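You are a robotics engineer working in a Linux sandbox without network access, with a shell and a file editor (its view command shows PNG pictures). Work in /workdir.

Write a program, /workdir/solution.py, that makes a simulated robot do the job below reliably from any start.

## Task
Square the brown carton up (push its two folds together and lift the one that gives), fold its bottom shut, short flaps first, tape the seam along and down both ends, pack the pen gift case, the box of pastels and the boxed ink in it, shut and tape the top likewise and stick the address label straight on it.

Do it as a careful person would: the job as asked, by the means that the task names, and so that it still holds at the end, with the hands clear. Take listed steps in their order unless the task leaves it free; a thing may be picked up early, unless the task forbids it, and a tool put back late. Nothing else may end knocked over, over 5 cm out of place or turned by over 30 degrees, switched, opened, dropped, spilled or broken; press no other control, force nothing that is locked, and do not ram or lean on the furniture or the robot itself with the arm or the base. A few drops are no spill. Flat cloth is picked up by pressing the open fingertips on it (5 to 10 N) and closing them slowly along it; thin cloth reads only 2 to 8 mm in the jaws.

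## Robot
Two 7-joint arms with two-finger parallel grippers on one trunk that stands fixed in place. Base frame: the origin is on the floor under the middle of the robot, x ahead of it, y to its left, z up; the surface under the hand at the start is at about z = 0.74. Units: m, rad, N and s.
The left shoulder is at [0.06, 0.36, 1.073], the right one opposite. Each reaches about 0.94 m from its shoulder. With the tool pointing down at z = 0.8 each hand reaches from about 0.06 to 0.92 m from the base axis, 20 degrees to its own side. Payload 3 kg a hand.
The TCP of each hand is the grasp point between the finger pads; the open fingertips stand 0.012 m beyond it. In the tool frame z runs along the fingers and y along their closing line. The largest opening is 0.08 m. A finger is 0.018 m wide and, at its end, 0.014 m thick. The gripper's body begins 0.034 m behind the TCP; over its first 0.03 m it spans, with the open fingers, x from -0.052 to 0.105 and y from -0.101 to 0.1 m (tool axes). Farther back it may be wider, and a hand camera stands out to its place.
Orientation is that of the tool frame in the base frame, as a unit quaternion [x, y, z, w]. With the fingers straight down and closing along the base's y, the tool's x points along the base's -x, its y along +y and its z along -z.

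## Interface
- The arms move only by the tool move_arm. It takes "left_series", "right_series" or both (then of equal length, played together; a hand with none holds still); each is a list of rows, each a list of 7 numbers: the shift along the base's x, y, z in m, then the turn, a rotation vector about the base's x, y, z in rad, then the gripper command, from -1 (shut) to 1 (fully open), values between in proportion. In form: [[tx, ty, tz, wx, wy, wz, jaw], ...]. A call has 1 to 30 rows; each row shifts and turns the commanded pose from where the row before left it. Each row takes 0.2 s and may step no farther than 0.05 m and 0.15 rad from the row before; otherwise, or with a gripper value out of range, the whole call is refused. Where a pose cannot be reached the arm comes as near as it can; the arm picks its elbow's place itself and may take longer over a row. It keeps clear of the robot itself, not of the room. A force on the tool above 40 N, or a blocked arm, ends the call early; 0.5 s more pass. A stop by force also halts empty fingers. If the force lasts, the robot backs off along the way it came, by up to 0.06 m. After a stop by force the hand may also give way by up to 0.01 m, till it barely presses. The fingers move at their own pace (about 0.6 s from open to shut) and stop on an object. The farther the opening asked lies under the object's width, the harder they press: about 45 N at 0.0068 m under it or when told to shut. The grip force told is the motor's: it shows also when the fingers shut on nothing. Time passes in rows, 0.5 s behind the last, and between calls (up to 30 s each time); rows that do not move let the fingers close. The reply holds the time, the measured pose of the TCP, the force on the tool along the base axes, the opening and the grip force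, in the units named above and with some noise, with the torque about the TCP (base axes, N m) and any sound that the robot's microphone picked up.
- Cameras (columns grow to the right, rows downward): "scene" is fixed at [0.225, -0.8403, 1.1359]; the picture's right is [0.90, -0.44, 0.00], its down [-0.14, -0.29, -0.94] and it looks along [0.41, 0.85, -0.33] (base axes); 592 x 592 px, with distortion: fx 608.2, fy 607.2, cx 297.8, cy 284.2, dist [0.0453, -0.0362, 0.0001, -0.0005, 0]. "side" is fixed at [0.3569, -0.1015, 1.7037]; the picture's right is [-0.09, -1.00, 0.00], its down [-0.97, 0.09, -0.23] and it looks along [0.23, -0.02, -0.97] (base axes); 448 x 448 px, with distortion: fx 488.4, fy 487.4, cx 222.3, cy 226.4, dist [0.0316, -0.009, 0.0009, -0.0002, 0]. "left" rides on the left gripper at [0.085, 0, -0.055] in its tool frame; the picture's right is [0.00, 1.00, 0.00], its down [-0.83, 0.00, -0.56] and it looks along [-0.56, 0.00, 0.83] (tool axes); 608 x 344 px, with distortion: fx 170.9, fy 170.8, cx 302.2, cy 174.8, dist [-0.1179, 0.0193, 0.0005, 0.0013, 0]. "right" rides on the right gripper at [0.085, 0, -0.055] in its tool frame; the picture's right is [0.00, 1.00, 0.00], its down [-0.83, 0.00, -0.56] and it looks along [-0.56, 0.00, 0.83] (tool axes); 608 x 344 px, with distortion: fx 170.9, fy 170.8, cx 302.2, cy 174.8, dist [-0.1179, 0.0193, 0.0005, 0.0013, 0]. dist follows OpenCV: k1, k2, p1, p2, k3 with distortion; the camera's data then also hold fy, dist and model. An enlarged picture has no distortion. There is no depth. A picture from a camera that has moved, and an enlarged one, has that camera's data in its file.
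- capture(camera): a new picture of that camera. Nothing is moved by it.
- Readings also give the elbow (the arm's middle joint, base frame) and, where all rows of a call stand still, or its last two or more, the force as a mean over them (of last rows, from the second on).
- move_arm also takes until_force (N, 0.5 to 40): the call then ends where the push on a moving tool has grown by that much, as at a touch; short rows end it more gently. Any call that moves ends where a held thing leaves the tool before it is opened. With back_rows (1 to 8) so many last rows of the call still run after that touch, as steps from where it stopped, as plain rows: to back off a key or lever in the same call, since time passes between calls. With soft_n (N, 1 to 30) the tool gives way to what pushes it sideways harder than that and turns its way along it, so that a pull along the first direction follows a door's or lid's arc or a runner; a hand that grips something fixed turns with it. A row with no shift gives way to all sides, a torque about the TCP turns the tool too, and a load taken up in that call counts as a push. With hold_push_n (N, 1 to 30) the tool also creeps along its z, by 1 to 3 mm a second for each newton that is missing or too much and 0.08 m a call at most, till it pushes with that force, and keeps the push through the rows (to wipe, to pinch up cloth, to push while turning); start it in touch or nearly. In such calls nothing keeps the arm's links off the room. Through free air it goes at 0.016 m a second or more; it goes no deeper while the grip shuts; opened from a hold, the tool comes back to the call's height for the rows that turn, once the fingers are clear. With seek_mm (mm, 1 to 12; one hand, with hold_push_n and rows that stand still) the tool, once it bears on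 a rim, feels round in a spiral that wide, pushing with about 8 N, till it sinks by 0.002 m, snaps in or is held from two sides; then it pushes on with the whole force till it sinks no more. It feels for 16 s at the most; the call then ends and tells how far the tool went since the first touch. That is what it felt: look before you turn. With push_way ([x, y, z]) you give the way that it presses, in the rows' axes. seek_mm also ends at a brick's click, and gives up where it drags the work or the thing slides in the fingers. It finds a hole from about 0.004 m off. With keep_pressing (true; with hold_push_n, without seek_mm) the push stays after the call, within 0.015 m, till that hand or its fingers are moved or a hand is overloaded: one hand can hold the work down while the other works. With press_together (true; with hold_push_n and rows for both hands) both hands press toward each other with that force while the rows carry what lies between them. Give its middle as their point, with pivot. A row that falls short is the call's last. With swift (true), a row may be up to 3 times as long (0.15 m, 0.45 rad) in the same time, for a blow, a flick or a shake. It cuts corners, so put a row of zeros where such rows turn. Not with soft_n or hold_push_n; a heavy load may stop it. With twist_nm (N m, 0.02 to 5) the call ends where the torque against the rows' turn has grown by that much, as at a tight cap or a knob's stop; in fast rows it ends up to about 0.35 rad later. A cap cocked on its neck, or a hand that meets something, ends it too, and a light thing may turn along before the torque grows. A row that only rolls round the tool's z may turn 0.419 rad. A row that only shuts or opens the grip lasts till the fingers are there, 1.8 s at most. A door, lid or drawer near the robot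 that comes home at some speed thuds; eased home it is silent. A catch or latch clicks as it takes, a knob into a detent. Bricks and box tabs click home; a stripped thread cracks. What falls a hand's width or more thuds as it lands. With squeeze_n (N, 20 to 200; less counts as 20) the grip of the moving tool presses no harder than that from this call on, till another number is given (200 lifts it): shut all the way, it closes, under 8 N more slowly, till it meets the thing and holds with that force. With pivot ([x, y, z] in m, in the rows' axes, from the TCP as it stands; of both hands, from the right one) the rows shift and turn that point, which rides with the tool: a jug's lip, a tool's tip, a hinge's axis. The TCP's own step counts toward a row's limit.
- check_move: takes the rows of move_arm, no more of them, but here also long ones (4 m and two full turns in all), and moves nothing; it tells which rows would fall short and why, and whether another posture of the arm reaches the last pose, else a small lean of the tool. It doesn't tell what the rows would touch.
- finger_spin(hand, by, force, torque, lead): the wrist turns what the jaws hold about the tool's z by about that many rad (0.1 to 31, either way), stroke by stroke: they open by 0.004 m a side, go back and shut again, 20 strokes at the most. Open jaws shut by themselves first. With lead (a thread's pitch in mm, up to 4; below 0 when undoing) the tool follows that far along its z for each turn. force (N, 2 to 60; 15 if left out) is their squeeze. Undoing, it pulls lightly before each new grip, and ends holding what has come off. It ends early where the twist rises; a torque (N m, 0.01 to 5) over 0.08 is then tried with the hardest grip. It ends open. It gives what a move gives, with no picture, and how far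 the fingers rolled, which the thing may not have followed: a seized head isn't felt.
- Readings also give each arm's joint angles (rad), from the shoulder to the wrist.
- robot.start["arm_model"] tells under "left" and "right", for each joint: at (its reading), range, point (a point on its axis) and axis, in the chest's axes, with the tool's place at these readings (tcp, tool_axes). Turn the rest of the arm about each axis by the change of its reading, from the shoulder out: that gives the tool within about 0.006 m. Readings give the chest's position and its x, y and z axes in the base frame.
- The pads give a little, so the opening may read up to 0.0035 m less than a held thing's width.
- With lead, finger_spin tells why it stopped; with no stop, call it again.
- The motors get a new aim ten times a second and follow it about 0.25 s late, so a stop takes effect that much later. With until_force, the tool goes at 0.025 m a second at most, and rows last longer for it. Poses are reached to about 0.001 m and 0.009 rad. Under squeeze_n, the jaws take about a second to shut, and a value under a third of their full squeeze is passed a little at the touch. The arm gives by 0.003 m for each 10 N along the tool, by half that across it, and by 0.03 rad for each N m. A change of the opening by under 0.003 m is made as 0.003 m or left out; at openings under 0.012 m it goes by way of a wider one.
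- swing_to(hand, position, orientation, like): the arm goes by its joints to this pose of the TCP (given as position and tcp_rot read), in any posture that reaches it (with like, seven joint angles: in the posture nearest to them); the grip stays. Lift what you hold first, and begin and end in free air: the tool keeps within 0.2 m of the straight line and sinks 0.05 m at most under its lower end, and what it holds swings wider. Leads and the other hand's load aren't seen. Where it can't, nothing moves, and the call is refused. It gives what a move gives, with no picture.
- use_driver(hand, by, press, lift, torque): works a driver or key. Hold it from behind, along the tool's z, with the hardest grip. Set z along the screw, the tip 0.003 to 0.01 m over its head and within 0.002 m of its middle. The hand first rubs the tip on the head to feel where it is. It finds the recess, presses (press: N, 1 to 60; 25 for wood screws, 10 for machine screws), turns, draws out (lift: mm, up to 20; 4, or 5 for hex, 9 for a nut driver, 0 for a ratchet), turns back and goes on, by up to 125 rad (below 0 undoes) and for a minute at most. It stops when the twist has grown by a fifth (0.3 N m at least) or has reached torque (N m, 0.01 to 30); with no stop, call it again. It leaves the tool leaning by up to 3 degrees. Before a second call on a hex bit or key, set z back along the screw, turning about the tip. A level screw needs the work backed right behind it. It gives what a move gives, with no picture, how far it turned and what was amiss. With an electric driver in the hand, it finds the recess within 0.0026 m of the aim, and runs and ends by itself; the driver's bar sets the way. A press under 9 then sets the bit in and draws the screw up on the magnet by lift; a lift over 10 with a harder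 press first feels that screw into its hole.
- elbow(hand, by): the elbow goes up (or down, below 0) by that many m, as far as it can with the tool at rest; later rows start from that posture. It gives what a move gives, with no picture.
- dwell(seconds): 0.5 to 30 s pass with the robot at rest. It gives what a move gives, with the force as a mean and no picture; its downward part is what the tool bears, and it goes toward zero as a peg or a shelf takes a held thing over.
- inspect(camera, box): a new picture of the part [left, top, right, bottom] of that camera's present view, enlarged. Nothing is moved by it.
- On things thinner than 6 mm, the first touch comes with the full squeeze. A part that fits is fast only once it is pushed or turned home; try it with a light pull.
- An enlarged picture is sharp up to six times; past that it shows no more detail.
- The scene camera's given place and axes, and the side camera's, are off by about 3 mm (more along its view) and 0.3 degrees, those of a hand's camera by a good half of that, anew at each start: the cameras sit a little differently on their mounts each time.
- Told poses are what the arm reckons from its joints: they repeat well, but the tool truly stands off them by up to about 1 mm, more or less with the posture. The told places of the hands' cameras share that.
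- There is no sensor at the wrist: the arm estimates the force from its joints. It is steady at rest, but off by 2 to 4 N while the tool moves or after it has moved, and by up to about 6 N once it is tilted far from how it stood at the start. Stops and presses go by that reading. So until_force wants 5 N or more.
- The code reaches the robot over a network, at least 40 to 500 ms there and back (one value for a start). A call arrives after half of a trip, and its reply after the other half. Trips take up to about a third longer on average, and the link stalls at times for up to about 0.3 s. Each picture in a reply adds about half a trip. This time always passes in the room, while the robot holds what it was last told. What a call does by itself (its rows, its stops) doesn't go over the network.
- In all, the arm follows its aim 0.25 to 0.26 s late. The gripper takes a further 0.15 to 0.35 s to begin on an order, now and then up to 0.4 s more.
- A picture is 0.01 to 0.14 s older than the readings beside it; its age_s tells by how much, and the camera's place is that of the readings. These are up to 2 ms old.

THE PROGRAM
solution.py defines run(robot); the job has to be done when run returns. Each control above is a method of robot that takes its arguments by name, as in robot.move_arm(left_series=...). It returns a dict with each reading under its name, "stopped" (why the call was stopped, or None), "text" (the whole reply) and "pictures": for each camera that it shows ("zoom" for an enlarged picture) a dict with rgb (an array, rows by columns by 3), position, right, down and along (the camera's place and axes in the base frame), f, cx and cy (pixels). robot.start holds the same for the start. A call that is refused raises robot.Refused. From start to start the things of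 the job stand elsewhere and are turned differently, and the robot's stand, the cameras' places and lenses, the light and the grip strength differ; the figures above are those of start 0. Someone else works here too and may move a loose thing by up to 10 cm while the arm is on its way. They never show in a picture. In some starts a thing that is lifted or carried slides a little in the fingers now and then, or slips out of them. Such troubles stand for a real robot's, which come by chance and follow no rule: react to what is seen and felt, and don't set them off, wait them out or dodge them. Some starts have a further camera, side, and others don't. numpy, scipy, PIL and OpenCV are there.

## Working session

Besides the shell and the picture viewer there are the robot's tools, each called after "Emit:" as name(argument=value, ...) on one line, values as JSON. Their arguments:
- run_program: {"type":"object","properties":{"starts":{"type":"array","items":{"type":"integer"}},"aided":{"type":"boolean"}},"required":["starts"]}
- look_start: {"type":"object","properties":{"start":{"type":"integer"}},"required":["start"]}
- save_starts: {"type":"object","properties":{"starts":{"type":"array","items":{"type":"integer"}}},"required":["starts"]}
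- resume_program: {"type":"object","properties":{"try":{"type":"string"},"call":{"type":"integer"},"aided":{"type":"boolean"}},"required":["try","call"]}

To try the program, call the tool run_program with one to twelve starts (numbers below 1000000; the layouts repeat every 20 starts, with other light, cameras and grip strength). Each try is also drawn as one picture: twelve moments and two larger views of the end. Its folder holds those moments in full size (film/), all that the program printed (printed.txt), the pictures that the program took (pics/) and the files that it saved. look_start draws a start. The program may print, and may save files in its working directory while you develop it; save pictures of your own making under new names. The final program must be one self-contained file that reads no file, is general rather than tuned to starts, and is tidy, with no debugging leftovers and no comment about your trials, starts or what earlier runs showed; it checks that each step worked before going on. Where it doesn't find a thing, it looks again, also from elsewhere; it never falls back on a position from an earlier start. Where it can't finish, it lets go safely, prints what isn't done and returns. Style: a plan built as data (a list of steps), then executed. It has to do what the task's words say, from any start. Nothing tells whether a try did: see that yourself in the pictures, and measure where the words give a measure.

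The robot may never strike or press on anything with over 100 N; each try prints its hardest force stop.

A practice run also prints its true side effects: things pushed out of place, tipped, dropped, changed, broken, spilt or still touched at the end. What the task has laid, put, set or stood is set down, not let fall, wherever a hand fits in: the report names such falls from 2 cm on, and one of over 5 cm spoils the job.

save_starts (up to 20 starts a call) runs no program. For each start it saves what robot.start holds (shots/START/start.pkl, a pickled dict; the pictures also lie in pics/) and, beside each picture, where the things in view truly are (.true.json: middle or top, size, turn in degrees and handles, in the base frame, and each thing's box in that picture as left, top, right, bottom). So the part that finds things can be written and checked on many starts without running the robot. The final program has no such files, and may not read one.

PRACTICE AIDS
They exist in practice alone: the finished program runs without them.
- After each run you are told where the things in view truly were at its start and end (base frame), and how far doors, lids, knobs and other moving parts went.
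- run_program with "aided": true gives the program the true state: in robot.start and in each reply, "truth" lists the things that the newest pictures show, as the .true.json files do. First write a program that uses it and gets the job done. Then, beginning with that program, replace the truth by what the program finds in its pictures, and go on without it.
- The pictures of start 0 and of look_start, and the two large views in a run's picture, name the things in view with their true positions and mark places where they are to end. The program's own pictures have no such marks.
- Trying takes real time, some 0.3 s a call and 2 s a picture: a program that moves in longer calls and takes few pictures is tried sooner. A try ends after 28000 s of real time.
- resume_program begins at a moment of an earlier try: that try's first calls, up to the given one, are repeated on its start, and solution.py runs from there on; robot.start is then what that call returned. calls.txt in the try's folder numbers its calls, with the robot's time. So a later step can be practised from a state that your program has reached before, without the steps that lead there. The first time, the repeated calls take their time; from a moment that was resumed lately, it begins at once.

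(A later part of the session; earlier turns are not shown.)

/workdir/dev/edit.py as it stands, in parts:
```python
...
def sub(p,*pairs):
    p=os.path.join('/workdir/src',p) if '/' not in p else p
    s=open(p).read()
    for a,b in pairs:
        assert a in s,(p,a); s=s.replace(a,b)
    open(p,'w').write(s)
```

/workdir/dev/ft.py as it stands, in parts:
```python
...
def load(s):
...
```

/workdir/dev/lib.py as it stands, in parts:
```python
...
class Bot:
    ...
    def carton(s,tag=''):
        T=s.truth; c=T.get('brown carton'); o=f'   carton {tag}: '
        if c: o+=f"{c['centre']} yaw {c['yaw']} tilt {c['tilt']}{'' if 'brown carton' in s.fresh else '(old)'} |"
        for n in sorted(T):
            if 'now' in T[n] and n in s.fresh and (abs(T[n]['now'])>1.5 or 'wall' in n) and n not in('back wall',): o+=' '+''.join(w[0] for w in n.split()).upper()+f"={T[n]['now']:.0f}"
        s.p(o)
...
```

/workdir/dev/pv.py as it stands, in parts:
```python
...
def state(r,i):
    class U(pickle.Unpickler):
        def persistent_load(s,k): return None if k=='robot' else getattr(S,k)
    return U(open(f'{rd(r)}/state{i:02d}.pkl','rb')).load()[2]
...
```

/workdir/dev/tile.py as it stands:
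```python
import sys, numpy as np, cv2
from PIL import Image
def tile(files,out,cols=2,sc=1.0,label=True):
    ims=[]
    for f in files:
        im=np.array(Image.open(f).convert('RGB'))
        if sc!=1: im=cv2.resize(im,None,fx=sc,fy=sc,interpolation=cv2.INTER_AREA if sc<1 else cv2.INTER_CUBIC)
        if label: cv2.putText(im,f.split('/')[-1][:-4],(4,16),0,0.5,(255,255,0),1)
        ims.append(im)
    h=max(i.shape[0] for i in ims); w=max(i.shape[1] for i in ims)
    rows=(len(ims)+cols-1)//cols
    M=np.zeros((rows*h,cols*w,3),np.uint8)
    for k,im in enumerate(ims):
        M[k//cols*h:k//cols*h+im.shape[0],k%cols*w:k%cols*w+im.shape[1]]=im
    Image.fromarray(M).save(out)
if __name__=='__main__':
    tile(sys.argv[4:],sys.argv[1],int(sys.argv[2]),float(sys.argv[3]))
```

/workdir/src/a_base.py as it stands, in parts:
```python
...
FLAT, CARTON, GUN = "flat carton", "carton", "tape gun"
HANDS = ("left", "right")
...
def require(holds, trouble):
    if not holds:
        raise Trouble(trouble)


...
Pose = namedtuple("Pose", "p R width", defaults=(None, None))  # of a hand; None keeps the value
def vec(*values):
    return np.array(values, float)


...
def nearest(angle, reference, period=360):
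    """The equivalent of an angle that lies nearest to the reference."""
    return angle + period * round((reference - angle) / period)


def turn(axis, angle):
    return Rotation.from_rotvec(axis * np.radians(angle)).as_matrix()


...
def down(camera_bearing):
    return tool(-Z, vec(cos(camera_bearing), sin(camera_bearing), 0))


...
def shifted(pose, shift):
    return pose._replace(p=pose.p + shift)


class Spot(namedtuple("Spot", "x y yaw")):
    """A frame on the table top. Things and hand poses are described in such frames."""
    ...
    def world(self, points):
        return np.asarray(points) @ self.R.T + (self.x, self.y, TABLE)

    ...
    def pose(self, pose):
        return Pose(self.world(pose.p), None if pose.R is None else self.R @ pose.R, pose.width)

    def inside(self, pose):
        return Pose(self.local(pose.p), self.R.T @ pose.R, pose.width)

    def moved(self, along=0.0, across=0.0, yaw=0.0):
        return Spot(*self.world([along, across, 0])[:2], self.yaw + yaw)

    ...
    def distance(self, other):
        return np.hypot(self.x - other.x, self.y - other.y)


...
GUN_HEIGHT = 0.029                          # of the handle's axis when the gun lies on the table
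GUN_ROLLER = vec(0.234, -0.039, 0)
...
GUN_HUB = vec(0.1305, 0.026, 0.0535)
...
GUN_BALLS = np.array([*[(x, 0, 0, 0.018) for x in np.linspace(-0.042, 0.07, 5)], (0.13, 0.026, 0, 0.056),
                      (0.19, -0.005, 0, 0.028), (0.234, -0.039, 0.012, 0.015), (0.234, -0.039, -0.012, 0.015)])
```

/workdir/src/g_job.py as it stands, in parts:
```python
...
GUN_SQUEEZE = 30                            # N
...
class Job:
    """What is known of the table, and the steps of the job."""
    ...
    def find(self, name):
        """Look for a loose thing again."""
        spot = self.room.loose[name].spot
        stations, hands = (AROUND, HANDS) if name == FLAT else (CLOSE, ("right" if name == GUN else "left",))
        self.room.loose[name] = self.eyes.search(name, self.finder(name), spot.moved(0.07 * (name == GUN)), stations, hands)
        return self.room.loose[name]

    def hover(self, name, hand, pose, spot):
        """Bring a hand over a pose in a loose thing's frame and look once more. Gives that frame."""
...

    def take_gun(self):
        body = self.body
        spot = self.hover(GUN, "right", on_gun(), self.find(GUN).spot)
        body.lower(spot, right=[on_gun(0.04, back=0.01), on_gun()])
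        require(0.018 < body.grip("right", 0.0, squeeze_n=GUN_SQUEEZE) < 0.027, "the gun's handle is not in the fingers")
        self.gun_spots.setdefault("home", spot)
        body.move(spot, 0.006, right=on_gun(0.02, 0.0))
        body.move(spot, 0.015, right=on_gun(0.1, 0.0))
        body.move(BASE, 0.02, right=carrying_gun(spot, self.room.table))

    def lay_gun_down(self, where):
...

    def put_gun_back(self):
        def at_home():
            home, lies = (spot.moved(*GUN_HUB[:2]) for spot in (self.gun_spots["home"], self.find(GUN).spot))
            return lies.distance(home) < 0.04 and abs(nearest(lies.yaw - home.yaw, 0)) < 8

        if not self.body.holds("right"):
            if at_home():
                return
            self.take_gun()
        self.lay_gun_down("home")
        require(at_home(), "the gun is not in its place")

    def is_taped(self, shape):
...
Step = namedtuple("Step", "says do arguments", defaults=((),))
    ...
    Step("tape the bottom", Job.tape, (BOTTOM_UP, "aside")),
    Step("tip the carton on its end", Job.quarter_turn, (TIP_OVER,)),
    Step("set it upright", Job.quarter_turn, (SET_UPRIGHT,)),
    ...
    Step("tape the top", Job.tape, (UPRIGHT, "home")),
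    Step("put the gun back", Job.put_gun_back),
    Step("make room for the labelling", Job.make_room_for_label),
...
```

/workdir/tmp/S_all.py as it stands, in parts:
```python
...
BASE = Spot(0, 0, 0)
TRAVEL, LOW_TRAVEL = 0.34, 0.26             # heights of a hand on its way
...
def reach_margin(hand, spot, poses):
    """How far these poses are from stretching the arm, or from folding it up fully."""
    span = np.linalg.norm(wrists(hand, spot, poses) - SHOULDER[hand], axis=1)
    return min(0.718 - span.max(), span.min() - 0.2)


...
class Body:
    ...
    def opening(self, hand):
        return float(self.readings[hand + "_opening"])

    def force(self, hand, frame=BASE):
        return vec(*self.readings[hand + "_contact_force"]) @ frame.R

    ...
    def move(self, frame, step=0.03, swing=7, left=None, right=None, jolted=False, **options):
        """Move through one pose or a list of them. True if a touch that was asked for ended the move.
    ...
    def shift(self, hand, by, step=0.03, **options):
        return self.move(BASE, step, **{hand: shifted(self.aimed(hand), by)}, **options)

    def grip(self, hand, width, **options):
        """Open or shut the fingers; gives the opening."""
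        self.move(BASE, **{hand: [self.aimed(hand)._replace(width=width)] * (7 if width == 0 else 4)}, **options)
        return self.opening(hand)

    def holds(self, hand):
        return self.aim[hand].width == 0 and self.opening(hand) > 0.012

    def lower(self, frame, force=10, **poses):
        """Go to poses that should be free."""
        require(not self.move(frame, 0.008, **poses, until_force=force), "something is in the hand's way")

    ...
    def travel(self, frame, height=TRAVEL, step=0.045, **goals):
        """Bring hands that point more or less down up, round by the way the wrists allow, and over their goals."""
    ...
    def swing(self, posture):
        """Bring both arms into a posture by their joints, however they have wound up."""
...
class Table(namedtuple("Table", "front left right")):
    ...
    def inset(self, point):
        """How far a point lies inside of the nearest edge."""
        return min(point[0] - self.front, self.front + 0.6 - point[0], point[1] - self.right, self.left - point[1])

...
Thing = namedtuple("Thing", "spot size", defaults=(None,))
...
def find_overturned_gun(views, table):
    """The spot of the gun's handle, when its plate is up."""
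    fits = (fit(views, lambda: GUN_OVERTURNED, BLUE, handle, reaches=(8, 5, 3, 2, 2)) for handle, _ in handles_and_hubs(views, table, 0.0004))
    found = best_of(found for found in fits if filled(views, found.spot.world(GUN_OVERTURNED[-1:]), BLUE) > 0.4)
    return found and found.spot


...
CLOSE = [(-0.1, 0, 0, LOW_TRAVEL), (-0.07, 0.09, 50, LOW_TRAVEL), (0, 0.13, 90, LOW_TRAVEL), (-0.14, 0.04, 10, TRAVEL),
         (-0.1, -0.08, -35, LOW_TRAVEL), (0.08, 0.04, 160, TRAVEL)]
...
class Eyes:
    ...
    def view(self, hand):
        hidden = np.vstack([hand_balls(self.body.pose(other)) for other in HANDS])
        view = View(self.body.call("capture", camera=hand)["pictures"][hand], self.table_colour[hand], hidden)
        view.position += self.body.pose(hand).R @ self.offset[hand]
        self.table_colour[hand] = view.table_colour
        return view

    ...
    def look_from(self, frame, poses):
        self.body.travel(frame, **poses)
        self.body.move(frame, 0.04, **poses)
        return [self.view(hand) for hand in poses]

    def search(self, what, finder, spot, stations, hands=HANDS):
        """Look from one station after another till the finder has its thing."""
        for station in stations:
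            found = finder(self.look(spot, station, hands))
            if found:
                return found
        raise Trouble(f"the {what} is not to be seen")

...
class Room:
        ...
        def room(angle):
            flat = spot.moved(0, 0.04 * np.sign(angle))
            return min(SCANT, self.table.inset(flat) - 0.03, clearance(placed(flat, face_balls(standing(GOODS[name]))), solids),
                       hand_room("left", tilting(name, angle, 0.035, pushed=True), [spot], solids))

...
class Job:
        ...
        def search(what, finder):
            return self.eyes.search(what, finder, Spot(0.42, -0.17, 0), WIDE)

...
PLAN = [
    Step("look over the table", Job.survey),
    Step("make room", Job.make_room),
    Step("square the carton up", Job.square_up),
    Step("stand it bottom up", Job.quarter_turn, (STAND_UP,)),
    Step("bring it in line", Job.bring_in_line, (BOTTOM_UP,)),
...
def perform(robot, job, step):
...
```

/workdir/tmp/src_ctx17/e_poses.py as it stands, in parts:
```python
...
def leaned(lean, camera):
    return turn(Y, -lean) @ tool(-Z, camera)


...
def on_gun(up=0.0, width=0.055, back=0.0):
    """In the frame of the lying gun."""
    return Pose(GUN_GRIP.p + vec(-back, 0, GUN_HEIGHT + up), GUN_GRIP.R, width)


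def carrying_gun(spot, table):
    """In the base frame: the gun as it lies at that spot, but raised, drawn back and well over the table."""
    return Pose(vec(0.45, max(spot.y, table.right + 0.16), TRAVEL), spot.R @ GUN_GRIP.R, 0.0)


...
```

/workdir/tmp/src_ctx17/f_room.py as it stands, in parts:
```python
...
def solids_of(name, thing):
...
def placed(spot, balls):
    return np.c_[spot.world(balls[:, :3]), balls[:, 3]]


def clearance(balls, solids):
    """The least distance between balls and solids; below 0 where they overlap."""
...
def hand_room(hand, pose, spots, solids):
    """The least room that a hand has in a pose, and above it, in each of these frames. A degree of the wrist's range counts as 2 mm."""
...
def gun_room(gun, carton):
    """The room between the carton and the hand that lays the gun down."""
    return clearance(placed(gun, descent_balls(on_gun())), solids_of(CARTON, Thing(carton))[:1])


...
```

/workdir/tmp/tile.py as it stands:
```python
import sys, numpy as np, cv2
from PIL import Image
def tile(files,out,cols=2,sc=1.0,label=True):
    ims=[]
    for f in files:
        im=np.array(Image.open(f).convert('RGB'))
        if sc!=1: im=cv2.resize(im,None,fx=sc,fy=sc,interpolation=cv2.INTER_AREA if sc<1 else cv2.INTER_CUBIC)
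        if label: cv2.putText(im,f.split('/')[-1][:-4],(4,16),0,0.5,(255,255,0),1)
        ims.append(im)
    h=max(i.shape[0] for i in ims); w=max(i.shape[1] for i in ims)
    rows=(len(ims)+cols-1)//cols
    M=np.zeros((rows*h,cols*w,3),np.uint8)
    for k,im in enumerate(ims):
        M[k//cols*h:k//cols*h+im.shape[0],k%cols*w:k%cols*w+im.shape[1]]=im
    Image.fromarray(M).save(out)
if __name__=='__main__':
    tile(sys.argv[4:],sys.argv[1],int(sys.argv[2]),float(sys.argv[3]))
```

```bash
cd /workdir && cat > tmp/e30.py <<'E'

def setup(job):
    job.eyes.table_colour = {"left": vec(-0.1615, 0.0971, 4.5433), "right": vec(-0.1332, 0.1113, 4.7843)}
    job.eyes.offset = {h: np.zeros(3) for h in HANDS}
    job.carton = job.carton._replace(spot=Spot(0.46, -0.242, -141))

def exp(job):
    setup(job); b = job.body; table = job.room.table
    print(table, job.gun_spots, job.working)
    look = lambda views: find_overturned_gun(views, table)
    s = job.eyes.search(GUN, look, Spot(0.56, -0.6, 10), CLOSE, ("right",)); print(np.round(s, 3))
    def at(angle, width=0.0): return Pose(vec(0.246, 0, 0.003) + turn(Y, angle) @ vec(-0.286, 0, 0.024), down(180), width)
    b.travel(BASE, LOW_TRAVEL, right=BASE.inside(s.pose(at(0, 0.055))), left=Pose(vec(0.36, -0.2, 0.3), turn(X, -25) @ down(115), 0.08))
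    b.move(s, right=shifted(at(0, 0.055), 0.1 * Z))
    s2 = look([job.eyes.view("right")]); print(s2 and np.round(s2, 3)); s = s2 or s
    b.lower(s, right=at(0, 0.055)); print(b.force("right"))
    print(b.grip("right", 0.0, squeeze_n=20))
    for a in (10, 30, 50, 70, 90):
        b.move(s, 0.01, right=[at(x) for x in range(max(a - 15, 5), a + 1, 5)]); job.eyes.view("left"); job.eyes.view("right")
        print(a, b.force("right", s).round(1), (vec(*b.readings["right_torque"]) @ s.R).round(2), b.opening("right"), b.readings["right_joint angles"])
    b.shift("right", 0.03 * Z, 0.01); job.eyes.view("left"); job.eyes.view("right")
    print(b.force("right", s).round(1), b.opening("right"))
E
dev/go from=140_start167:17 exp=tmp/e30.py at=467; tail -2 runs/146_start187/calls.txt
```

```text
unused find_overturned_gun
resume 140_start167 call 375 (17, 'tape the top')
466 919.9 s move_arm
467 924.2 s move_arm
```

Emit:
resume_program(try="146_start187", call=467)

```text
start 187: the program ran to its end; ended at 955 s after 25 calls; force stops 2, the hardest at 47 N; side effects: parcel gun is still touched; picture: runs/147_start187/film.png
truly, at the start (base frame, m): brown carton middle [0.44, -0.12, 0.742], turned -90.0 degrees; pen gift case middle [0.35, 0.125, 0.753], turned -93.0 degrees; brown carton inside top [0.398, -0.12, 0.813], turned -90.0 degrees; box of pastels middle [0.454, 0.168, 0.752], turned -32.0 degrees; boxed ink middle [0.462, 0.046, 0.766], turned -64.0 degrees; address label middle [0.56, 0.15, 0.815], turned -90.0 degrees; brown carton back top flap middle [0.524, -0.26, 0.751], turned to 0.0 degrees (shut 90.0, open 0.0); label feeder middle [0.586, 0.15, 0.777], turned -90.0 degrees; brown carton back wall middle [0.44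, -0.26, 0.751], turned to 178.0 degrees (shut 90.0, open 0.0); brown carton right top flap middle [0.52, -0.295, 0.744], turned to -0.0 degrees (shut 90.0, open 0.0); brown carton right wall middle [0.44, -0.295, 0.744], turned to 2.0 degrees (shut 90.0, open 0.0); brown carton back bottom flap middle [0.356, -0.26, 0.751], turned to 0.0 degrees (shut 90.0, open 0.0); brown carton front top flap middle [0.524, -0.12, 0.742], turned to 0.0 degrees (shut 90.0, open 0.0); brown carton right bottom flap middle [0.36, -0.295, 0.744], turned to -0.0 degrees (shut 90.0, open 0.0); brown carton left top flap middle [0.52, -0.085, 0.748], turned to 0.0 degrees (shut 90.0, open 0.0); brown carton left wall middle [0.44, -0.085, 0.748], turned to 2.0 degrees (shut 90.0, open 0.0)
truly, at the end (base frame, m): brown carton middle [0.414, -0.187, 0.79], turned 39.0 degrees; pen gift case middle [0.47, -0.276, 0.76], turned 51.0 degrees; box of pastels middle [0.428, -0.242, 0.758], turned 54.0 degrees; boxed ink middle [0.455, -0.226, 0.798], turned -51.0 degrees; address label middle [0.56, 0.15, 0.815], turned -90.0 degrees; blue tape gun middle [0.694, -0.469, 0.92], turned 49.0 degrees; brown carton front top flap middle [0.427, -0.203, 0.867], turned to 35.2 degrees (shut 90.0, open 0.0); brown carton left top flap middle [0.405, -0.287, 0.836], turned to 87.7 degrees (shut 90.0, open 0.0); brown carton back top flap middle [0.493, -0.281, 0.867], turned to 35.6 degrees (shut 90.0, open 0.0); brown carton right top flap middle [0.515, -0.197, 0.835], turned to 87.9 degrees (shut 90.0, open 0.0); brown carton left wall middle [0.378, -0.31, 0.79], turned to 89.2 degrees (shut 90.0, open 0.0); brown carton back wall middle [0.506, -0.297, 0.79], turned to 90.8 degrees (shut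 90.0, open 0.0); brown carton front bottom flap middle [0.436, -0.214, 0.742], turned to 90.1 degrees (shut 90.0, open 0.0); brown carton left bottom flap middle [0.405, -0.287, 0.746], turned to 89.8 degrees (shut 90.0, open 0.0); brown carton right wall middle [0.543, -0.174, 0.79], turned to 89.2 degrees (shut 90.0, open 0.0); brown carton back bottom flap middle [0.484, -0.269, 0.742], turned to 90.1 degrees (shut 90.0, open 0.0)
truly, parts that move: brown carton back top flap turns from 90 (shut) to 0 (open) degrees: 0 at the start, -135.2 to 90.3 on the way, 35.6 at the end; brown carton back wall turns from 90 (shut) to 0 (open) degrees: 178 at the start, 45 to 178 on the way, 90.8 at the end; brown carton right top flap turns from 90 (shut) to 0 (open) degrees: -0 at the start, -0 to 145.5 on the way, 87.9 at the end; brown carton right wall turns from 90 (shut) to 0 (open) degrees: 2 at the start, 2 to 135 on the way, 89.2 at the end; brown carton back bottom flap turns from 90 (shut) to 0 (open) degrees: 0 at the start, -0.3 to 90.4 on the way, 90.1 at the end; brown carton front top flap turns from 90 (shut) to 0 (open) degrees: 0 at the start, -136.3 to 90.3 on the way, 35.2 at the end; brown carton right bottom flap turns from 90 (shut) to 0 (open) degrees: -0 at the start, -0 to 160.5 on the way, 89.8 at the end; brown carton left top flap turns from 90 (shut) to 0 (open) degrees: 0 at the start, -0.6 to 145.1 on the way, 87.7 at the end
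Table(front=np.float64(0.261), left=np.float64(0.259), right=np.float64(-0.644)) {'home': Spot(x=np.float64(0.3895004904909402), y=np.float64(-0.5432000236791457), yaw=np.float64(10.50696913835033)), 'aside': Spot(x=np.float64(0.5890926182367122), y=np.float64(-0.5795718363192072), yaw=np.float64(10.008536037659564))} Spot(x=np.float64(0.4710000000000001), y=np.float64(-0.26100000000000023), yaw=220)
[ 0.486 -0.675 45.357]
[ 0.487 -0.678 48.431]
[0.9 0.  1.4]
0.022
10 [-0.  -1.2 -1.9] [ 0.61  0.2  -0.05] 0.022 [-2.674, -0.934, 1.995, 2.185, 1.178, 0.909, -2.278]
30 [ 1.3 -0.4 -2.6] [ 0.3   0.27 -0.04] 0.022 [-2.456, -0.826, 1.77, 2.203, 0.995, 1.026, -2.115]
50 [ 2.  -0.2 -3.2] [0.37 0.42 0.02] 0.022 [-2.281, -0.661, 1.672, 2.143, 0.771, 1.072, -1.861]
70 [ 1.8  1.1 -2.2] [0.1  0.22 0.14] 0.022 [-2.199, -0.595, 1.702, 2.011, 0.656, 1.138, -1.625]
90 [-0.1  0.2  2.3] [0.49 0.43 0.15] 0.0221 [-2.281, -0.583, 1.906, 1.82, 0.595, 1.187, -1.415]
[ 1.2  2.4 -2.9] 0.022
```

```bash
cd /workdir && python dev/tile.py tmp/v.png 3 0.75 $(ls runs/147_start187/pics/*_left.png | grep -v /000_ | tail -6)
```

```text
(no output)
```

View /workdir/tmp/v.png

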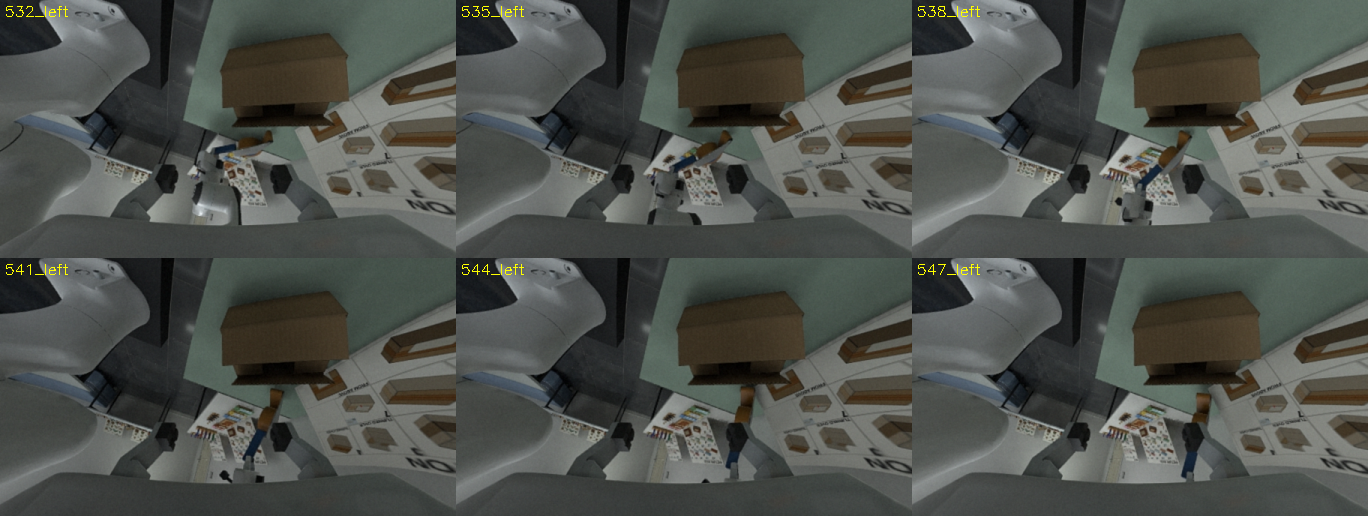

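```bash
cd /workdir && sed -n 84,259p src/f_room.py; python - <<'E'
import pickle
s=pickle.load(open('shots/107/start.pkl','rb')); m=s['arm_model']['right']
print(m.keys() if hasattr(m,'keys') else m)
print([j['range'] for j in m['joints']] if 'joints' in m else '')
E
```

```text
class Sweep:
    """The space that a part of the job takes, in its own frame."""

    def __init__(self, left=(), right=(), faces=(), gun=()):
        self.poses = {"left": list(left), "right": [*right, *gun]}
        self.foreign = np.vstack([*map(hand_balls, left), *map(gun_balls, gun)])  # to the right arm
        balls = np.vstack([self.foreign, *map(hand_balls, self.poses["right"]), *map(face_balls, faces)])
        self.balls = balls[balls[:, 2] - balls[:, 3] < LEAFLET[2]]
        self.low = self.balls[self.balls[:, 2] - self.balls[:, 3] < 0.08]

    def reach(self, spot):
        return min(reach_margin(hand, spot, poses) for hand, poses in self.poses.items() if poses)


def turning_sweep(quarters):
    ways, faces, heading = {hand: [] for hand in HANDS}, [], np.eye(3)
    for quarter in quarters:
        for hand, way in both(clamp, *[(quarter, *case) for case in ((0.025, 0), (0, 0), (0, 0.5), (0, 1), (0.025, 1))]).items():
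            ways[hand] += [Pose(heading @ pose.p, heading @ pose.R, pose.width) for pose in way]
        faces += [resting(quarter.before.centred() @ (heading @ quarter.attitude(share)).T) for share in (0, 0.33, 0.67, 1)]
        heading = heading @ quarter.heading(1)
    return ways, faces


def squaring_sweep():
    ways, faces = turning_sweep([STAND_UP])
    along = (SLIDE + LENGTH / 2) * X
    return Sweep([beside_fold(-1, 0.016, 0.002), backstop(86, vec(SLIDE, 0, 0.006)), *[shifted(pose, along) for pose in ways["left"]]],
                 [beside_fold(1, 0.016, 0.002), *[fold_on_fingers(*case) for case in ((LIFTED, 0.02), (32, 0), (50, 0.3 * SLIDE), (64, SLIDE), (86, SLIDE))],
                  shifted(fold_under_hand(122), SLIDE * X), *[shifted(pose, along) for pose in ways["right"]]],
                 [FLAT_FACES + FLAT_HALF * X, *[part + along for part in faces]])


def working_sweep():
    ways, faces = turning_sweep([TIP_OVER, SET_UPRIGHT])
    shapes = (BOTTOM_UP, UPRIGHT)
    for more in (both(on_short_flap, *product(shapes, (-15, 146))), both(on_long_flap, *product(shapes, (-15, 90))),
                 both(on_long_flap, (UPRIGHT, -95, 0, 0.024), (UPRIGHT, -132, 0, 0, True)),
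                 both(over_end, *[(shape, *place) for shape in shapes for place in OVER_ENDS])):
        ways = {hand: ways[hand] + more[hand] for hand in HANDS}
    taping = ((-0.135, 0.1, -8), (-0.135, -0.05, -8), (0.1, 0.005, 50), (0.126, 0.005, 68), (0.126, -0.04, 68), (0.135, -0.043, 42))
    left = [*(astride_flaps(shape, *case) for shape in shapes for case in ((35, 0.04, 0.05), (90, 0.04), (90, -0.065))),
            *(shifted(in_carton(name), up * Z) for name in GOODS for up in (0, 0.1)), *(shifted(pose, -np.median(LABEL_PUSHES) * X) for pose in LAYING + LEAVING)]
    return Sweep(ways["left"] + left, ways["right"],
                 faces + [UPRIGHT.flaps(SPLAYED, 0).faces()], [gun_at(shape, *place) for shape in shapes for place in taping])


class Room:
    """What stands on the table, and where the work fits in."""

    def __init__(self, table, leaflet, label):
        self.table, self.label = table, label
        half = vec(*FEEDER) / 2
        self.fixed = [solid(leaflet.moved(-0.013), (0, -0.26, 0), (0.15, 0.26, np.hypot(LEAFLET[0], LEAFLET[2])), np.degrees(np.arctan2(LEAFLET[0], LEAFLET[2]))),
                      solid(label.moved(0.026), half * (-1, -1, 0), half * (1, 1, 2)),
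                      solid(label, (-LABEL[0] / 2, -LABEL[1] / 2, FEEDER[2] - 0.004), (0, LABEL[1] / 2, FEEDER[2] + 0.002))]
        self.loose = {}
        self.vain = []                      # frames in which the hand did not get down to a good

    def besides(self, *names):
        return self.fixed + [part for name, thing in self.loose.items() if name not in names for part in solids_of(name, thing)]

    def margin_at(self, sweep, spot):
        """The least room to spare: to the fixed things, to the arms' reach and to the right shoulder."""
        foreign = np.vstack([placed(spot, sweep.foreign), *(np.r_[wrist, WRIST_RADIUS] for wrist in wrists("left", spot, sweep.poses["left"]))])
        return min(clearance(placed(spot, sweep.balls), self.fixed), sweep.reach(spot) + MARGIN, shoulder_room(foreign))

    def best_spot(self, sweep, spots, near):
        """Of these spots, one with room to spare that has few loose things in the way."""
        loose = [solids_of(name, self.loose[name]) for name in (GUN, *GOODS)]

        def merit(spot):
            low = placed(spot, sweep.low)
            gaps = np.array([clearance(low, parts) for parts in loose])
            return 10 * min(self.margin_at(sweep, spot), 0.025) + 0.5 * np.minimum(gaps, 0.02).sum() - 0.2 * spot.distance(near)

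        return max(spots, key=merit)

    def working_spot(self, sweep, gun):
        grid = product(np.arange(0.12, 0.28, 0.015), np.arange(0.28, 0.58, 0.02), range(200, 221, 5))
        spots = [Spot(self.table.front + x, self.table.left - y, yaw) for x, y, yaw in grid]
        roomy = [spot for spot in spots if gun_room(gun.moved(0, -0.02), spot) > MARGIN]
        return self.best_spot(sweep, roomy or spots, Spot(0.5, self.table.left - 0.43, 0))

    def squaring_spot(self, sweep, working):
        grid = product(np.arange(0.12, 0.24, 0.015), np.arange(0.18, 0.46, 0.015))
        spots = [Spot(self.table.front + x, self.table.left - y, SQUARING_YAW) for x, y in grid]
        return self.best_spot(sweep, spots, Spot(working.x, self.table.left - 0.26, 0))

    def drag_way(self, start, end):
        """Spots on a way for the flat carton that keeps it clear of other things."""
        solids, end = self.besides(GUN, FLAT), end._replace(yaw=nearest(end.yaw, start.yaw))

        def way(share, turned, nearer):
            x, y, _ = start.toward(end, share)
            via = Spot(max(x - nearer, self.table.front + 0.08), y, start.toward(end, turned).yaw)
            return [a.toward(b, part) for a, b in ((start, via), (via, end)) for part in (0.25, 0.5, 0.75, 1)]

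        ways = [way(*choice) for choice in product((0.5, 1, 0), (0.5, 0, 1), (0, 0.04))]
        return max(ways, key=lambda spots: sum(min(clearance(placed(spot, FLAT_BALLS), solids), 0.015) for spot in spots))

    def drag_holds(self, way):
        solids = self.besides(FLAT)
        return [max(holds_on_flat(hand, way), key=lambda hold: min(hand_room(hold.hand, hold.pose, way, solids), MARGIN)) for hand in HANDS]

    def novelty(self, spot):
        """How far a frame is from those in which the hand was stopped."""
        return min((spot.distance(other) + 0.001 * abs(nearest(spot.yaw - other.yaw, 0)) - MARGIN for other in self.vain), default=1.0)

    def grasp(self, name, good, carton):
        """The frame in which the left hand best takes a good to pack it, and the room that it has there."""
        solids = self.besides(FLAT, CARTON, name, *packed_before(name)) + solids_of(CARTON, Thing(carton))
        spots = [good.spot.moved(yaw=yaw) for yaw in range(0, 360, symmetry(good))]
        rooms = [(spot, min(hand_room("left", on_good(name, good.size), [spot], solids), self.novelty(spot))) for spot in spots]
        return max(rooms, key=lambda room: min(room[1], MARGIN) - 1e-5 * abs(nearest(room[0].yaw - 130, 0)))

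    def tilt(self, name, spot):
        """How far, and to which side, a good that lies on its side can be tilted to lay it flat."""
        solids = self.besides(name)

        def room(angle):
            flat = spot.moved(0, 0.04 * np.sign(angle))
            return min(SCANT, self.table.inset(flat) - 0.03, clearance(placed(flat, face_balls(standing(GOODS[name]))), solids),
                       hand_room("left", tilting(name, angle, 0.035, pushed=True), [spot], solids))

        return max((30, -30, 22, -22, 15, -15), key=room)

    def room_of(self, name, thing, busy, carton):
        """How well a loose thing stands: clear of the work, and so that it can be packed."""
        room = clearance(busy, solids_of(name, thing))
        return room if name == GUN or room < 0 else min(room, self.grasp(name, thing, carton)[1])

    def claimed(self, name, busy, carton):
        """The space that a thing has to keep clear of: that of the work, and of the hand at the goods that are packed before it."""
        goods = {other: self.loose[other] for other in packed_before(name) if other in self.loose}
        return np.vstack([busy, *(placed(self.grasp(other, good, carton)[0], descent_balls(on_good(other, good.size))) for other, good in goods.items())])

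    def parking(self, name, busy, carton):
        """The shortest slide that gives a loose thing room, or else the most room. It has no way if none would help."""
        thing, solids = self.loose[name], self.besides(name)
        best = Slide(self.room_of(name, thing, busy, carton), name, None, None)
        outline = np.vstack([face_balls(block(-half, half) + middle - TABLE * Z) for middle, _, half in solids_of(name, thing._replace(spot=BASE))])
        steps = np.arange(-0.24, 0.25, 0.02)
        for x, y, yaw in sorted(product(steps, steps, (0, -25, 25, -50, 50)), key=lambda move: np.hypot(*move[:2]) + 0.001 * abs(move[2])):
            end = Spot(thing.spot.x + x, thing.spot.y + y, thing.spot.yaw + yaw)
            inset = min(self.table.inset(part.middle) for part in solids_of(name, thing._replace(spot=end)))
            if inset < 0.035:
                continue
            room = min(self.room_of(name, thing._replace(spot=end), busy, carton), inset / 6 if name == GUN else MARGIN)
            if room > best.room:
                way = [thing.spot.toward(end, share) for share in (0, 0.25, 0.5, 0.75, 1)]
                gaps = [clearance(placed(spot, outline), solids) for spot in way]
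                room = min(room, gaps[-1], min(gaps[1:]) + MARGIN - min(gaps[0], SCANT), MARGIN)
                slides = [Slide(min(room, hand_room(hold.hand, hold.pose, way, solids) + SCANT), name, way, hold)
                          for hold in holds_on(name, thing.size) if clear_of_other_hand(hold.hand, way)]
                best = max([best, *slides], key=lambda slide: slide.room)
            if best.room >= MARGIN:
                break
        return best

    def clearing(self, busy, carton, wanted):
        """The slides that give the gun and the goods the room that is wanted."""
        before, plans, goods = self.loose, [], [name for name in GOODS if name in self.loose]
        for order in permutations(goods):
            self.loose, slides = dict(before), []
            for name in (GUN, *order):
                claimed = self.claimed(name, busy, carton)
                if self.room_of(name, self.loose[name], claimed, carton) < wanted and (slide := self.parking(name, claimed, carton)).way:
                    self.loose[name] = self.loose[name]._replace(spot=slide.way[-1])
                    slides.append(slide)
            rooms = [self.room_of(name, self.loose[name], busy, carton) for name in goods]
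            plans.append((min(rooms + [slide.room for slide in slides]), slides))
            if plans[-1][0] >= wanted:
                break
        self.loose = before
        return max(plans, key=lambda plan: plan[0])[1]
dict_keys(['at', 'range', 'point', 'axis', 'slides', 'tcp', 'tool_axes'])
```

```bash
cd /workdir && python - <<'E'
import pickle,sys
s=pickle.load(open('shots/107/start.pkl','rb')); print(s['arm_model']['right']['range'])
sys.path.insert(0,'dev')
from edit import sub
sub('src/e_poses.py',('''def carrying_gun(''','''def on_gun_end(R, angle=0, ahead=0.0, width=0.0):
    """In the frame of the lying gun: the hand on the end of the handle, which is raised by an angle about the roller."""
    foot = GUN_ROLLER[0] * X
    return Pose(foot + ahead * X + turn(Y, angle) @ (vec(-0.04, 0, GUN_HEIGHT) - foot), R, width)


def upending_gun(R, drag):
    """The way of that hand till the gun hangs from it. The roller is dragged along, as it would jam if it were pushed."""
    way = [on_gun_end(R, 75 * share, drag * share) for share in np.linspace(0, 1, 8)]
    return [*way, shifted(way[-1], 0.05 * Z)]


GUN_RAISING, GUN_LOWERING = upending_gun(down(180), -0.1), upending_gun(leaned(28, X), 0.06)[::-1]


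def carrying_gun('''))
sub('src/f_room.py',('''    def room_of(self''','''    def gun_landing(self, carton):
        """Where the gun is laid after it has been turned over. It points outward, as the wrist turns no farther."""
        solids = self.fixed + solids_of(CARTON, Thing(carton))[:1]

        def room(spot):
            ends = (spot, spot.moved(0.06))
            return min(hand_room("right", GUN_LOWERING[-1], [spot], solids), reach_margin("right", spot, GUN_LOWERING), gun_room(spot, carton),
                       *(clearance(placed(end, GUN_BALLS + (0, 0, GUN_HEIGHT, 0)), solids) for end in ends),
                       *(self.table.inset(end.world(GUN_ROLLER)) - 0.01 for end in ends))

        grid = product(np.arange(0.04, 0.3, 0.02), np.arange(0.06, 0.3, 0.01), (-5, -15, -25))
        return max((Spot(self.table.front + x, self.table.right + y, yaw) for x, y, yaw in grid), key=room)

    def room_of(self'''))
sub('src/g_job.py',('''    def take_gun(self):
        body = self.body
        spot = self.hover(GUN, "right", on_gun(), self.find(GUN).spot)
        body.lower(spot, right=[on_gun(0.04, back=0.01), on_gun()])
        require(0.018 < body.grip("right", 0.0, squeeze_n=GUN_SQUEEZE) < 0.027, "the gun's handle is not in the fingers")
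''','''    def grip_handle(self, squeeze):
        require(0.018 < self.body.grip("right", 0.0, squeeze_n=squeeze) < 0.027, "the gun's handle is not in the fingers")

    def turn_gun_over(self):
        """Lifted by the end of its handle, the gun pivots in the fingers till it hangs. Then it is lowered to the other side."""
        def overturned(views):
            return find_overturned_gun(views, self.room.table)

        body, ready = self.body, GUN_RAISING[0]._replace(width=on_gun().width)
        body.swing("down")
        spot = self.eyes.search(GUN, overturned, self.room.loose[GUN].spot.moved(0.07), CLOSE, ("right",))
        spot = overturned(self.eyes.look_from(spot, {"right": shifted(ready, 0.12 * Z)})) or spot
        body.lower(spot, right=ready)
        self.grip_handle(20)
        body.move(spot, 0.012, right=GUN_RAISING)
        landing = self.room.gun_landing(self.carton.spot)
        self.room.loose[GUN] = Thing(landing)
        body.travel(landing, step=0.015, right=GUN_LOWERING[0])
        body.move(landing, 0.01, right=GUN_LOWERING)
        body.grip("right", ready.width)

    def locate_gun(self):
        """The gun's spot. After a fall it may lie on its other side."""
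        try:
            return self.find(GUN).spot
        except Trouble:
            self.turn_gun_over()
        return self.find(GUN).spot

    def take_gun(self):
        body = self.body
        spot = self.hover(GUN, "right", on_gun(), self.locate_gun())
        body.lower(spot, right=[on_gun(0.04, back=0.01), on_gun()])
        self.grip_handle(GUN_SQUEEZE)
'''),('''    def put_gun_back(self):
        def at_home():
            home, lies = (spot.moved(*GUN_HUB[:2]) for spot in (self.gun_spots["home"], self.find(GUN).spot))
            return lies.distance(home) < 0.04 and abs(nearest(lies.yaw - home.yaw, 0)) < 8

        if not self.body.holds("right"):
            if at_home():
                return
            self.take_gun()
        self.lay_gun_down("home")
        require(at_home(), "the gun is not in its place")
''','''    def stow_gun(self, where):
        def is_there():
            place, lies = (spot.moved(*GUN_HUB[:2]) for spot in (self.gun_spots[where], self.locate_gun()))
            return lies.distance(place) < 0.04 and abs(nearest(lies.yaw - place.yaw, 0)) < 8

        if not self.body.holds("right"):
            if is_there():
                return
            self.take_gun()
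        self.lay_gun_down(where)
        require(is_there(), "the gun is not in its place")
'''),('''    Step("tip the carton on its end"''','''    Step("see that the gun lies aside", Job.stow_gun, ("aside",)),
    Step("tip the carton on its end"'''),('''Step("put the gun back", Job.put_gun_back)''','''Step("see that the gun is back", Job.stow_gun, ("home",))'''))
E
cat > tmp/t32.py <<'E'
import sys; sys.path.insert(0,'/workdir/dev')
from pv import *
import time
seen=set()
for d in sorted(glob.glob('/workdir/runs/145_*')+glob.glob('/workdir/runs/140_*')):
    r=d.split('/')[-1]; L=int(r[9:])%20
    if L in seen: continue
    try: js=[state(r,k) for k in (8,18)]
    except Exception: continue
    seen.add(L); o=''
    for j in js:
        t=time.time(); room=j.room; c=j.carton.spot; s=room.gun_landing(c); solids=room.fixed+solids_of(CARTON,Thing(c))[:1]; ends=(s,s.moved(.06))
        o+=f" | {np.round(s,2)} "+' '.join('%3.0f'%(1000*x) for x in (hand_room("right", GUN_LOWERING[-1], [s], solids), reach_margin("right", s, GUN_LOWERING), gun_room(s,c),min(clearance(placed(e, GUN_BALLS + (0, 0, GUN_HEIGHT, 0)), solids) for e in ends),min(room.table.inset(e.world(GUN_ROLLER)) for e in ends)))
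    print(L,o,round(time.time()-t,1))
E
python tmp/t32.py
```

```text
[[-2.86234, 2.86234], [-1.72788, 1.72788], [-2.86234, 2.86234], [0.10472, 3.03687], [-2.86234, 2.86234], [-0.57596, 3.12414], [-3.64774, 2.07694]]
0  | [ 0.57 -0.58 -5.  ]  28  80 174  36  46 | [ 0.57 -0.58 -5.  ]  28  80 180  36  46 0.7
1  | [ 0.53 -0.63 -5.  ]  30  93 196  36  46 | [ 0.53 -0.63 -5.  ]  30  93 198  36  46 0.7
2  | [ 0.6  -0.49 -5.  ]  23  75 157  24  36 | [ 0.6  -0.49 -5.  ]  23  75 158  24  36 0.7
7  | [ 0.54 -0.54 -5.  ]  16 118 127  24  31 | [ 0.54 -0.54 -5.  ]  16 118 133  24  31 0.7
10  | [ 0.54 -0.55 -5.  ]  17 117 149  29  31 | [ 0.54 -0.55 -5.  ]  17 117 150  29  31 0.7
11  | [ 0.54 -0.63 -5.  ]  30  86 189  49  46 | [ 0.54 -0.63 -5.  ]  30  86 196  49  46 0.7
12  | [ 0.6 -0.5 -5. ]  22  79 148  20  31 | [ 0.6 -0.5 -5. ]  22  79 150  20  31 0.7
14  | [ 0.59 -0.58 -5.  ]  30  63 205  66  46 | [ 0.59 -0.58 -5.  ]  30  63 206  66  46 0.7
15  | [ 0.48 -0.64 -5.  ]  26 138 145  31  36 | [ 0.48 -0.64 -5.  ]  26 138 149  31  36 0.7
19  | [ 0.53 -0.63 -5.  ]  30 101 177  35  46 | [ 0.53 -0.63 -5.  ]  30 101 174  35  46 0.7
4  | [ 0.48 -0.65 -5.  ]  26 137 159  28  36 | [ 0.48 -0.65 -5.  ]  26 137 154  28  36 0.7
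5  | [ 0.54 -0.51 -5.  ]  11 125 141  37  26 | [ 0.54 -0.51 -5.  ]  11 125 146  37  26 0.7
6  | [  0.63  -0.46 -25.  ]  30  57 120  35  70 | [  0.63  -0.46 -25.  ]  30  57 120  35  70 0.7
8  | [ 0.52 -0.64 -5.  ]  30 107 173  37  46 | [ 0.52 -0.64 -5.  ]  30 107 177  37  46 0.7
9  | [ 0.56 -0.59 -5.  ]  28  84 181  30  36 | [ 0.56 -0.59 -5.  ]  28  84 177  30  36 0.7
13  | [ 0.41 -0.68 -5.  ]  30 117 187 164  46 | [ 0.41 -0.68 -5.  ]  30 117 190 164  46 0.7
17  | [ 0.48 -0.65 -5.  ]  27 132 168  41  36 | [ 0.48 -0.65 -5.  ]  27 132 166  41  36 0.7
18  | [ 0.48 -0.64 -5.  ]  26 135 146  31  36 | [ 0.48 -0.64 -5.  ]  26 135 148  31  36 0.7
3  | [ 0.55 -0.59 -5.  ]  27  90 189  28  36 | [ 0.55 -0.59 -5.  ]  27  90 189  28  36 0.7
16  | [ 0.59 -0.58 -5.  ]  30  62 205  51  46 | [ 0.59 -0.58 -5.  ]  30  62 209  51  46 0.7
```

```bash
cd /workdir && python - <<'E'
import sys
sys.path.insert(0,'dev')
from edit import sub
sub('src/f_room.py',('''np.arange(0.06, 0.3, 0.01), (-5, -15, -25))
        return max((Spot(self.table.front + x, self.table.right + y, yaw) for x, y, yaw in grid), key=room)''','''np.arange(0.1, 0.3, 0.01))
        return max((Spot(self.table.front + x, self.table.right + y, -18) for x, y in grid), key=room)'''))
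E
python tmp/t32.py | cut -d'|' -f1,2
cat > tmp/e31.py <<'E'

def exp(job):
    job.eyes.table_colour = {"left": vec(-0.1615, 0.0971, 4.5433), "right": vec(-0.1332, 0.1113, 4.7843)}
    job.eyes.offset = {h: np.zeros(3) for h in HANDS}
    job.carton = job.carton._replace(spot=Spot(0.46, -0.242, 219))
    rec = job.body.robot
    for index, step in list(enumerate(PLAN))[18:]:
        rec.ev('step', (index, step.says))
        if not perform(rec, job, step): return print('failed')
    print('Done')
E
dev/go from=140_start167:17 exp=tmp/e31.py at=467
```

```text
0  | [  0.59  -0.53 -18.  ]  21  73 152  23  32 
1  | [  0.55  -0.58 -18.  ]  19  87 170  23  32 
2  | [  0.58  -0.44 -18.  ]  15 104 100  20  22 
7  | [  0.54  -0.49 -18.  ]   7 121  79   5  22 
10  | [  0.54  -0.5  -18.  ]   7 122 103  21  22 
11  | [  0.58  -0.58 -18.  ]  25  61 173  22  32 
12  | [  0.57  -0.46 -18.  ]   9 106  98  11  12 
14  | [  0.63  -0.52 -18.  ]  29  39 180  28  42 
15  | [  0.52  -0.59 -18.  ]  12 116 136  16  22 
19  | [  0.55  -0.58 -18.  ]  17  95 153  21  32 
4  | [  0.5  -0.6 -18. ]   8 118 144  10  22 
5  | [  0.54  -0.45 -18.  ]   6 115  86   9  22 
6  | [  0.63  -0.52 -18.  ]  29  39 174  45  42 
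8  | [  0.56  -0.59 -18.  ]  20  83 160  16  32 
9  | [  0.56  -0.53 -18.  ]  15  98 129  16  32 
13  | [  0.57  -0.62 -18.  ]  26  61 199  28  42 
17  | [  0.52  -0.59 -18.  ]  12 113 151  14  32 
18  | [  0.52  -0.59 -18.  ]  12 119 136  16  22 
3  | [  0.55  -0.53 -18.  ]  13 105 135  13  32 
16  | [  0.61  -0.52 -18.  ]  25  57 171  28  42 
resume 140_start167 call 375 (17, 'tape the top')
```

Emit:
resume_program(try="146_start187", call=467)

```text
start 187: the program ran to its end; ended at 1571 s after 359 calls; force stops 0; side effects: none; picture: runs/148_start187/film.png
truly, at the start (base frame, m): brown carton middle [0.44, -0.12, 0.742], turned -90.0 degrees; pen gift case middle [0.35, 0.125, 0.753], turned -93.0 degrees; brown carton inside top [0.398, -0.12, 0.813], turned -90.0 degrees; box of pastels middle [0.454, 0.168, 0.752], turned -32.0 degrees; boxed ink middle [0.462, 0.046, 0.766], turned -64.0 degrees; address label middle [0.56, 0.15, 0.815], turned -90.0 degrees; brown carton back top flap middle [0.524, -0.26, 0.751], turned to 0.0 degrees (shut 90.0, open 0.0); label feeder middle [0.586, 0.15, 0.777], turned -90.0 degrees; brown carton back wall middle [0.44, -0.26, 0.751], turned to 178.0 degrees (shut 90.0, open 0.0); brown carton right top flap middle [0.52, -0.295, 0.744], turned to -0.0 degrees (shut 90.0, open 0.0); brown carton right wall middle [0.44, -0.295, 0.744], turned to 2.0 degrees (shut 90.0, open 0.0); brown carton back bottom flap middle [0.356, -0.26, 0.751], turned to 0.0 degrees (shut 90.0, open 0.0); brown carton front top flap middle [0.524, -0.12, 0.742], turned to 0.0 degrees (shut 90.0, open 0.0); brown carton right bottom flap middle [0.36, -0.295, 0.744], turned to -0.0 degrees (shut 90.0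, open 0.0); brown carton left top flap middle [0.52, -0.085, 0.748], turned to 0.0 degrees (shut 90.0, open 0.0); brown carton left wall middle [0.44, -0.085, 0.748], turned to 2.0 degrees (shut 90.0, open 0.0)
truly, at the end (base frame, m): brown carton middle [0.43, -0.176, 0.79], turned 39.0 degrees; pen gift case middle [0.485, -0.266, 0.76], turned 50.0 degrees; box of pastels middle [0.443, -0.231, 0.758], turned 53.0 degrees; boxed ink middle [0.471, -0.215, 0.798], turned -52.0 degrees; address label middle [0.459, -0.211, 0.84], turned -51.0 degrees; blue tape gun middle [0.485, -0.509, 0.769], turned 11.0 degrees; label feeder middle [0.586, 0.15, 0.777], turned -90.0 degrees; brown carton left top flap middle [0.42, -0.276, 0.834], turned to 90.0 degrees (shut 90.0, open 0.0); brown carton left wall middle [0.392, -0.299, 0.79], turned to 89.2 degrees (shut 90.0, open 0.0); brown carton back top flap middle [0.499, -0.26, 0.838], turned to 90.3 degrees (shut 90.0, open 0.0); brown carton back wall middle [0.521, -0.288, 0.79], turned to 90.8 degrees (shut 90.0, open 0.0); green picture leaf middle [0.635, -0.722, 0.756], turned 0.0 degrees; brown carton front top flap middle [0.452, -0.204, 0.838], turned to 90.3 degrees (shut 90.0, open 0.0)
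truly, parts that move: brown carton back top flap turns from 90 (shut) to 0 (open) degrees: 0 at the start, 0 to 90.3 on the way, 90.3 at the end; brown carton back wall turns from 90 (shut) to 0 (open) degrees: 178 at the start, 90.8 to 178 on the way, 90.8 at the end; brown carton right top flap turns from 90 (shut) to 0 (open) degrees: -0 at the start, -0 to 90 on the way, 90 at the end; brown carton right wall turns from 90 (shut) to 0 (open) degrees: 2 at the start, 2 to 89.2 on the way, 89.2 at the end; brown carton back bottom flap turns from 90 (shut) to 0 (open) degrees: 0 at the start, 0 to 0 on the way, 0 at the end; brown carton front top flap turns from 90 (shut) to 0 (open) degrees: 0 at the start, 0 to 90.3 on the way, 90.3 at the end; brown carton right bottom flap turns from 90 (shut) to 0 (open) degrees: -0 at the start, -0 to -0 on the way, -0 at the end; brown carton left top flap turns from 90 (shut) to 0 (open) degrees: 0 at the start, 0 to 90 on the way, 90 at the end
tape the top: right hand out of reach, approached as far as the arm can: row 4 (row 4: the arm can't tak
tape the top: the tape does not lie along the seam and down both ends
tape the top: the tape has not stuck to the far end
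Done
```

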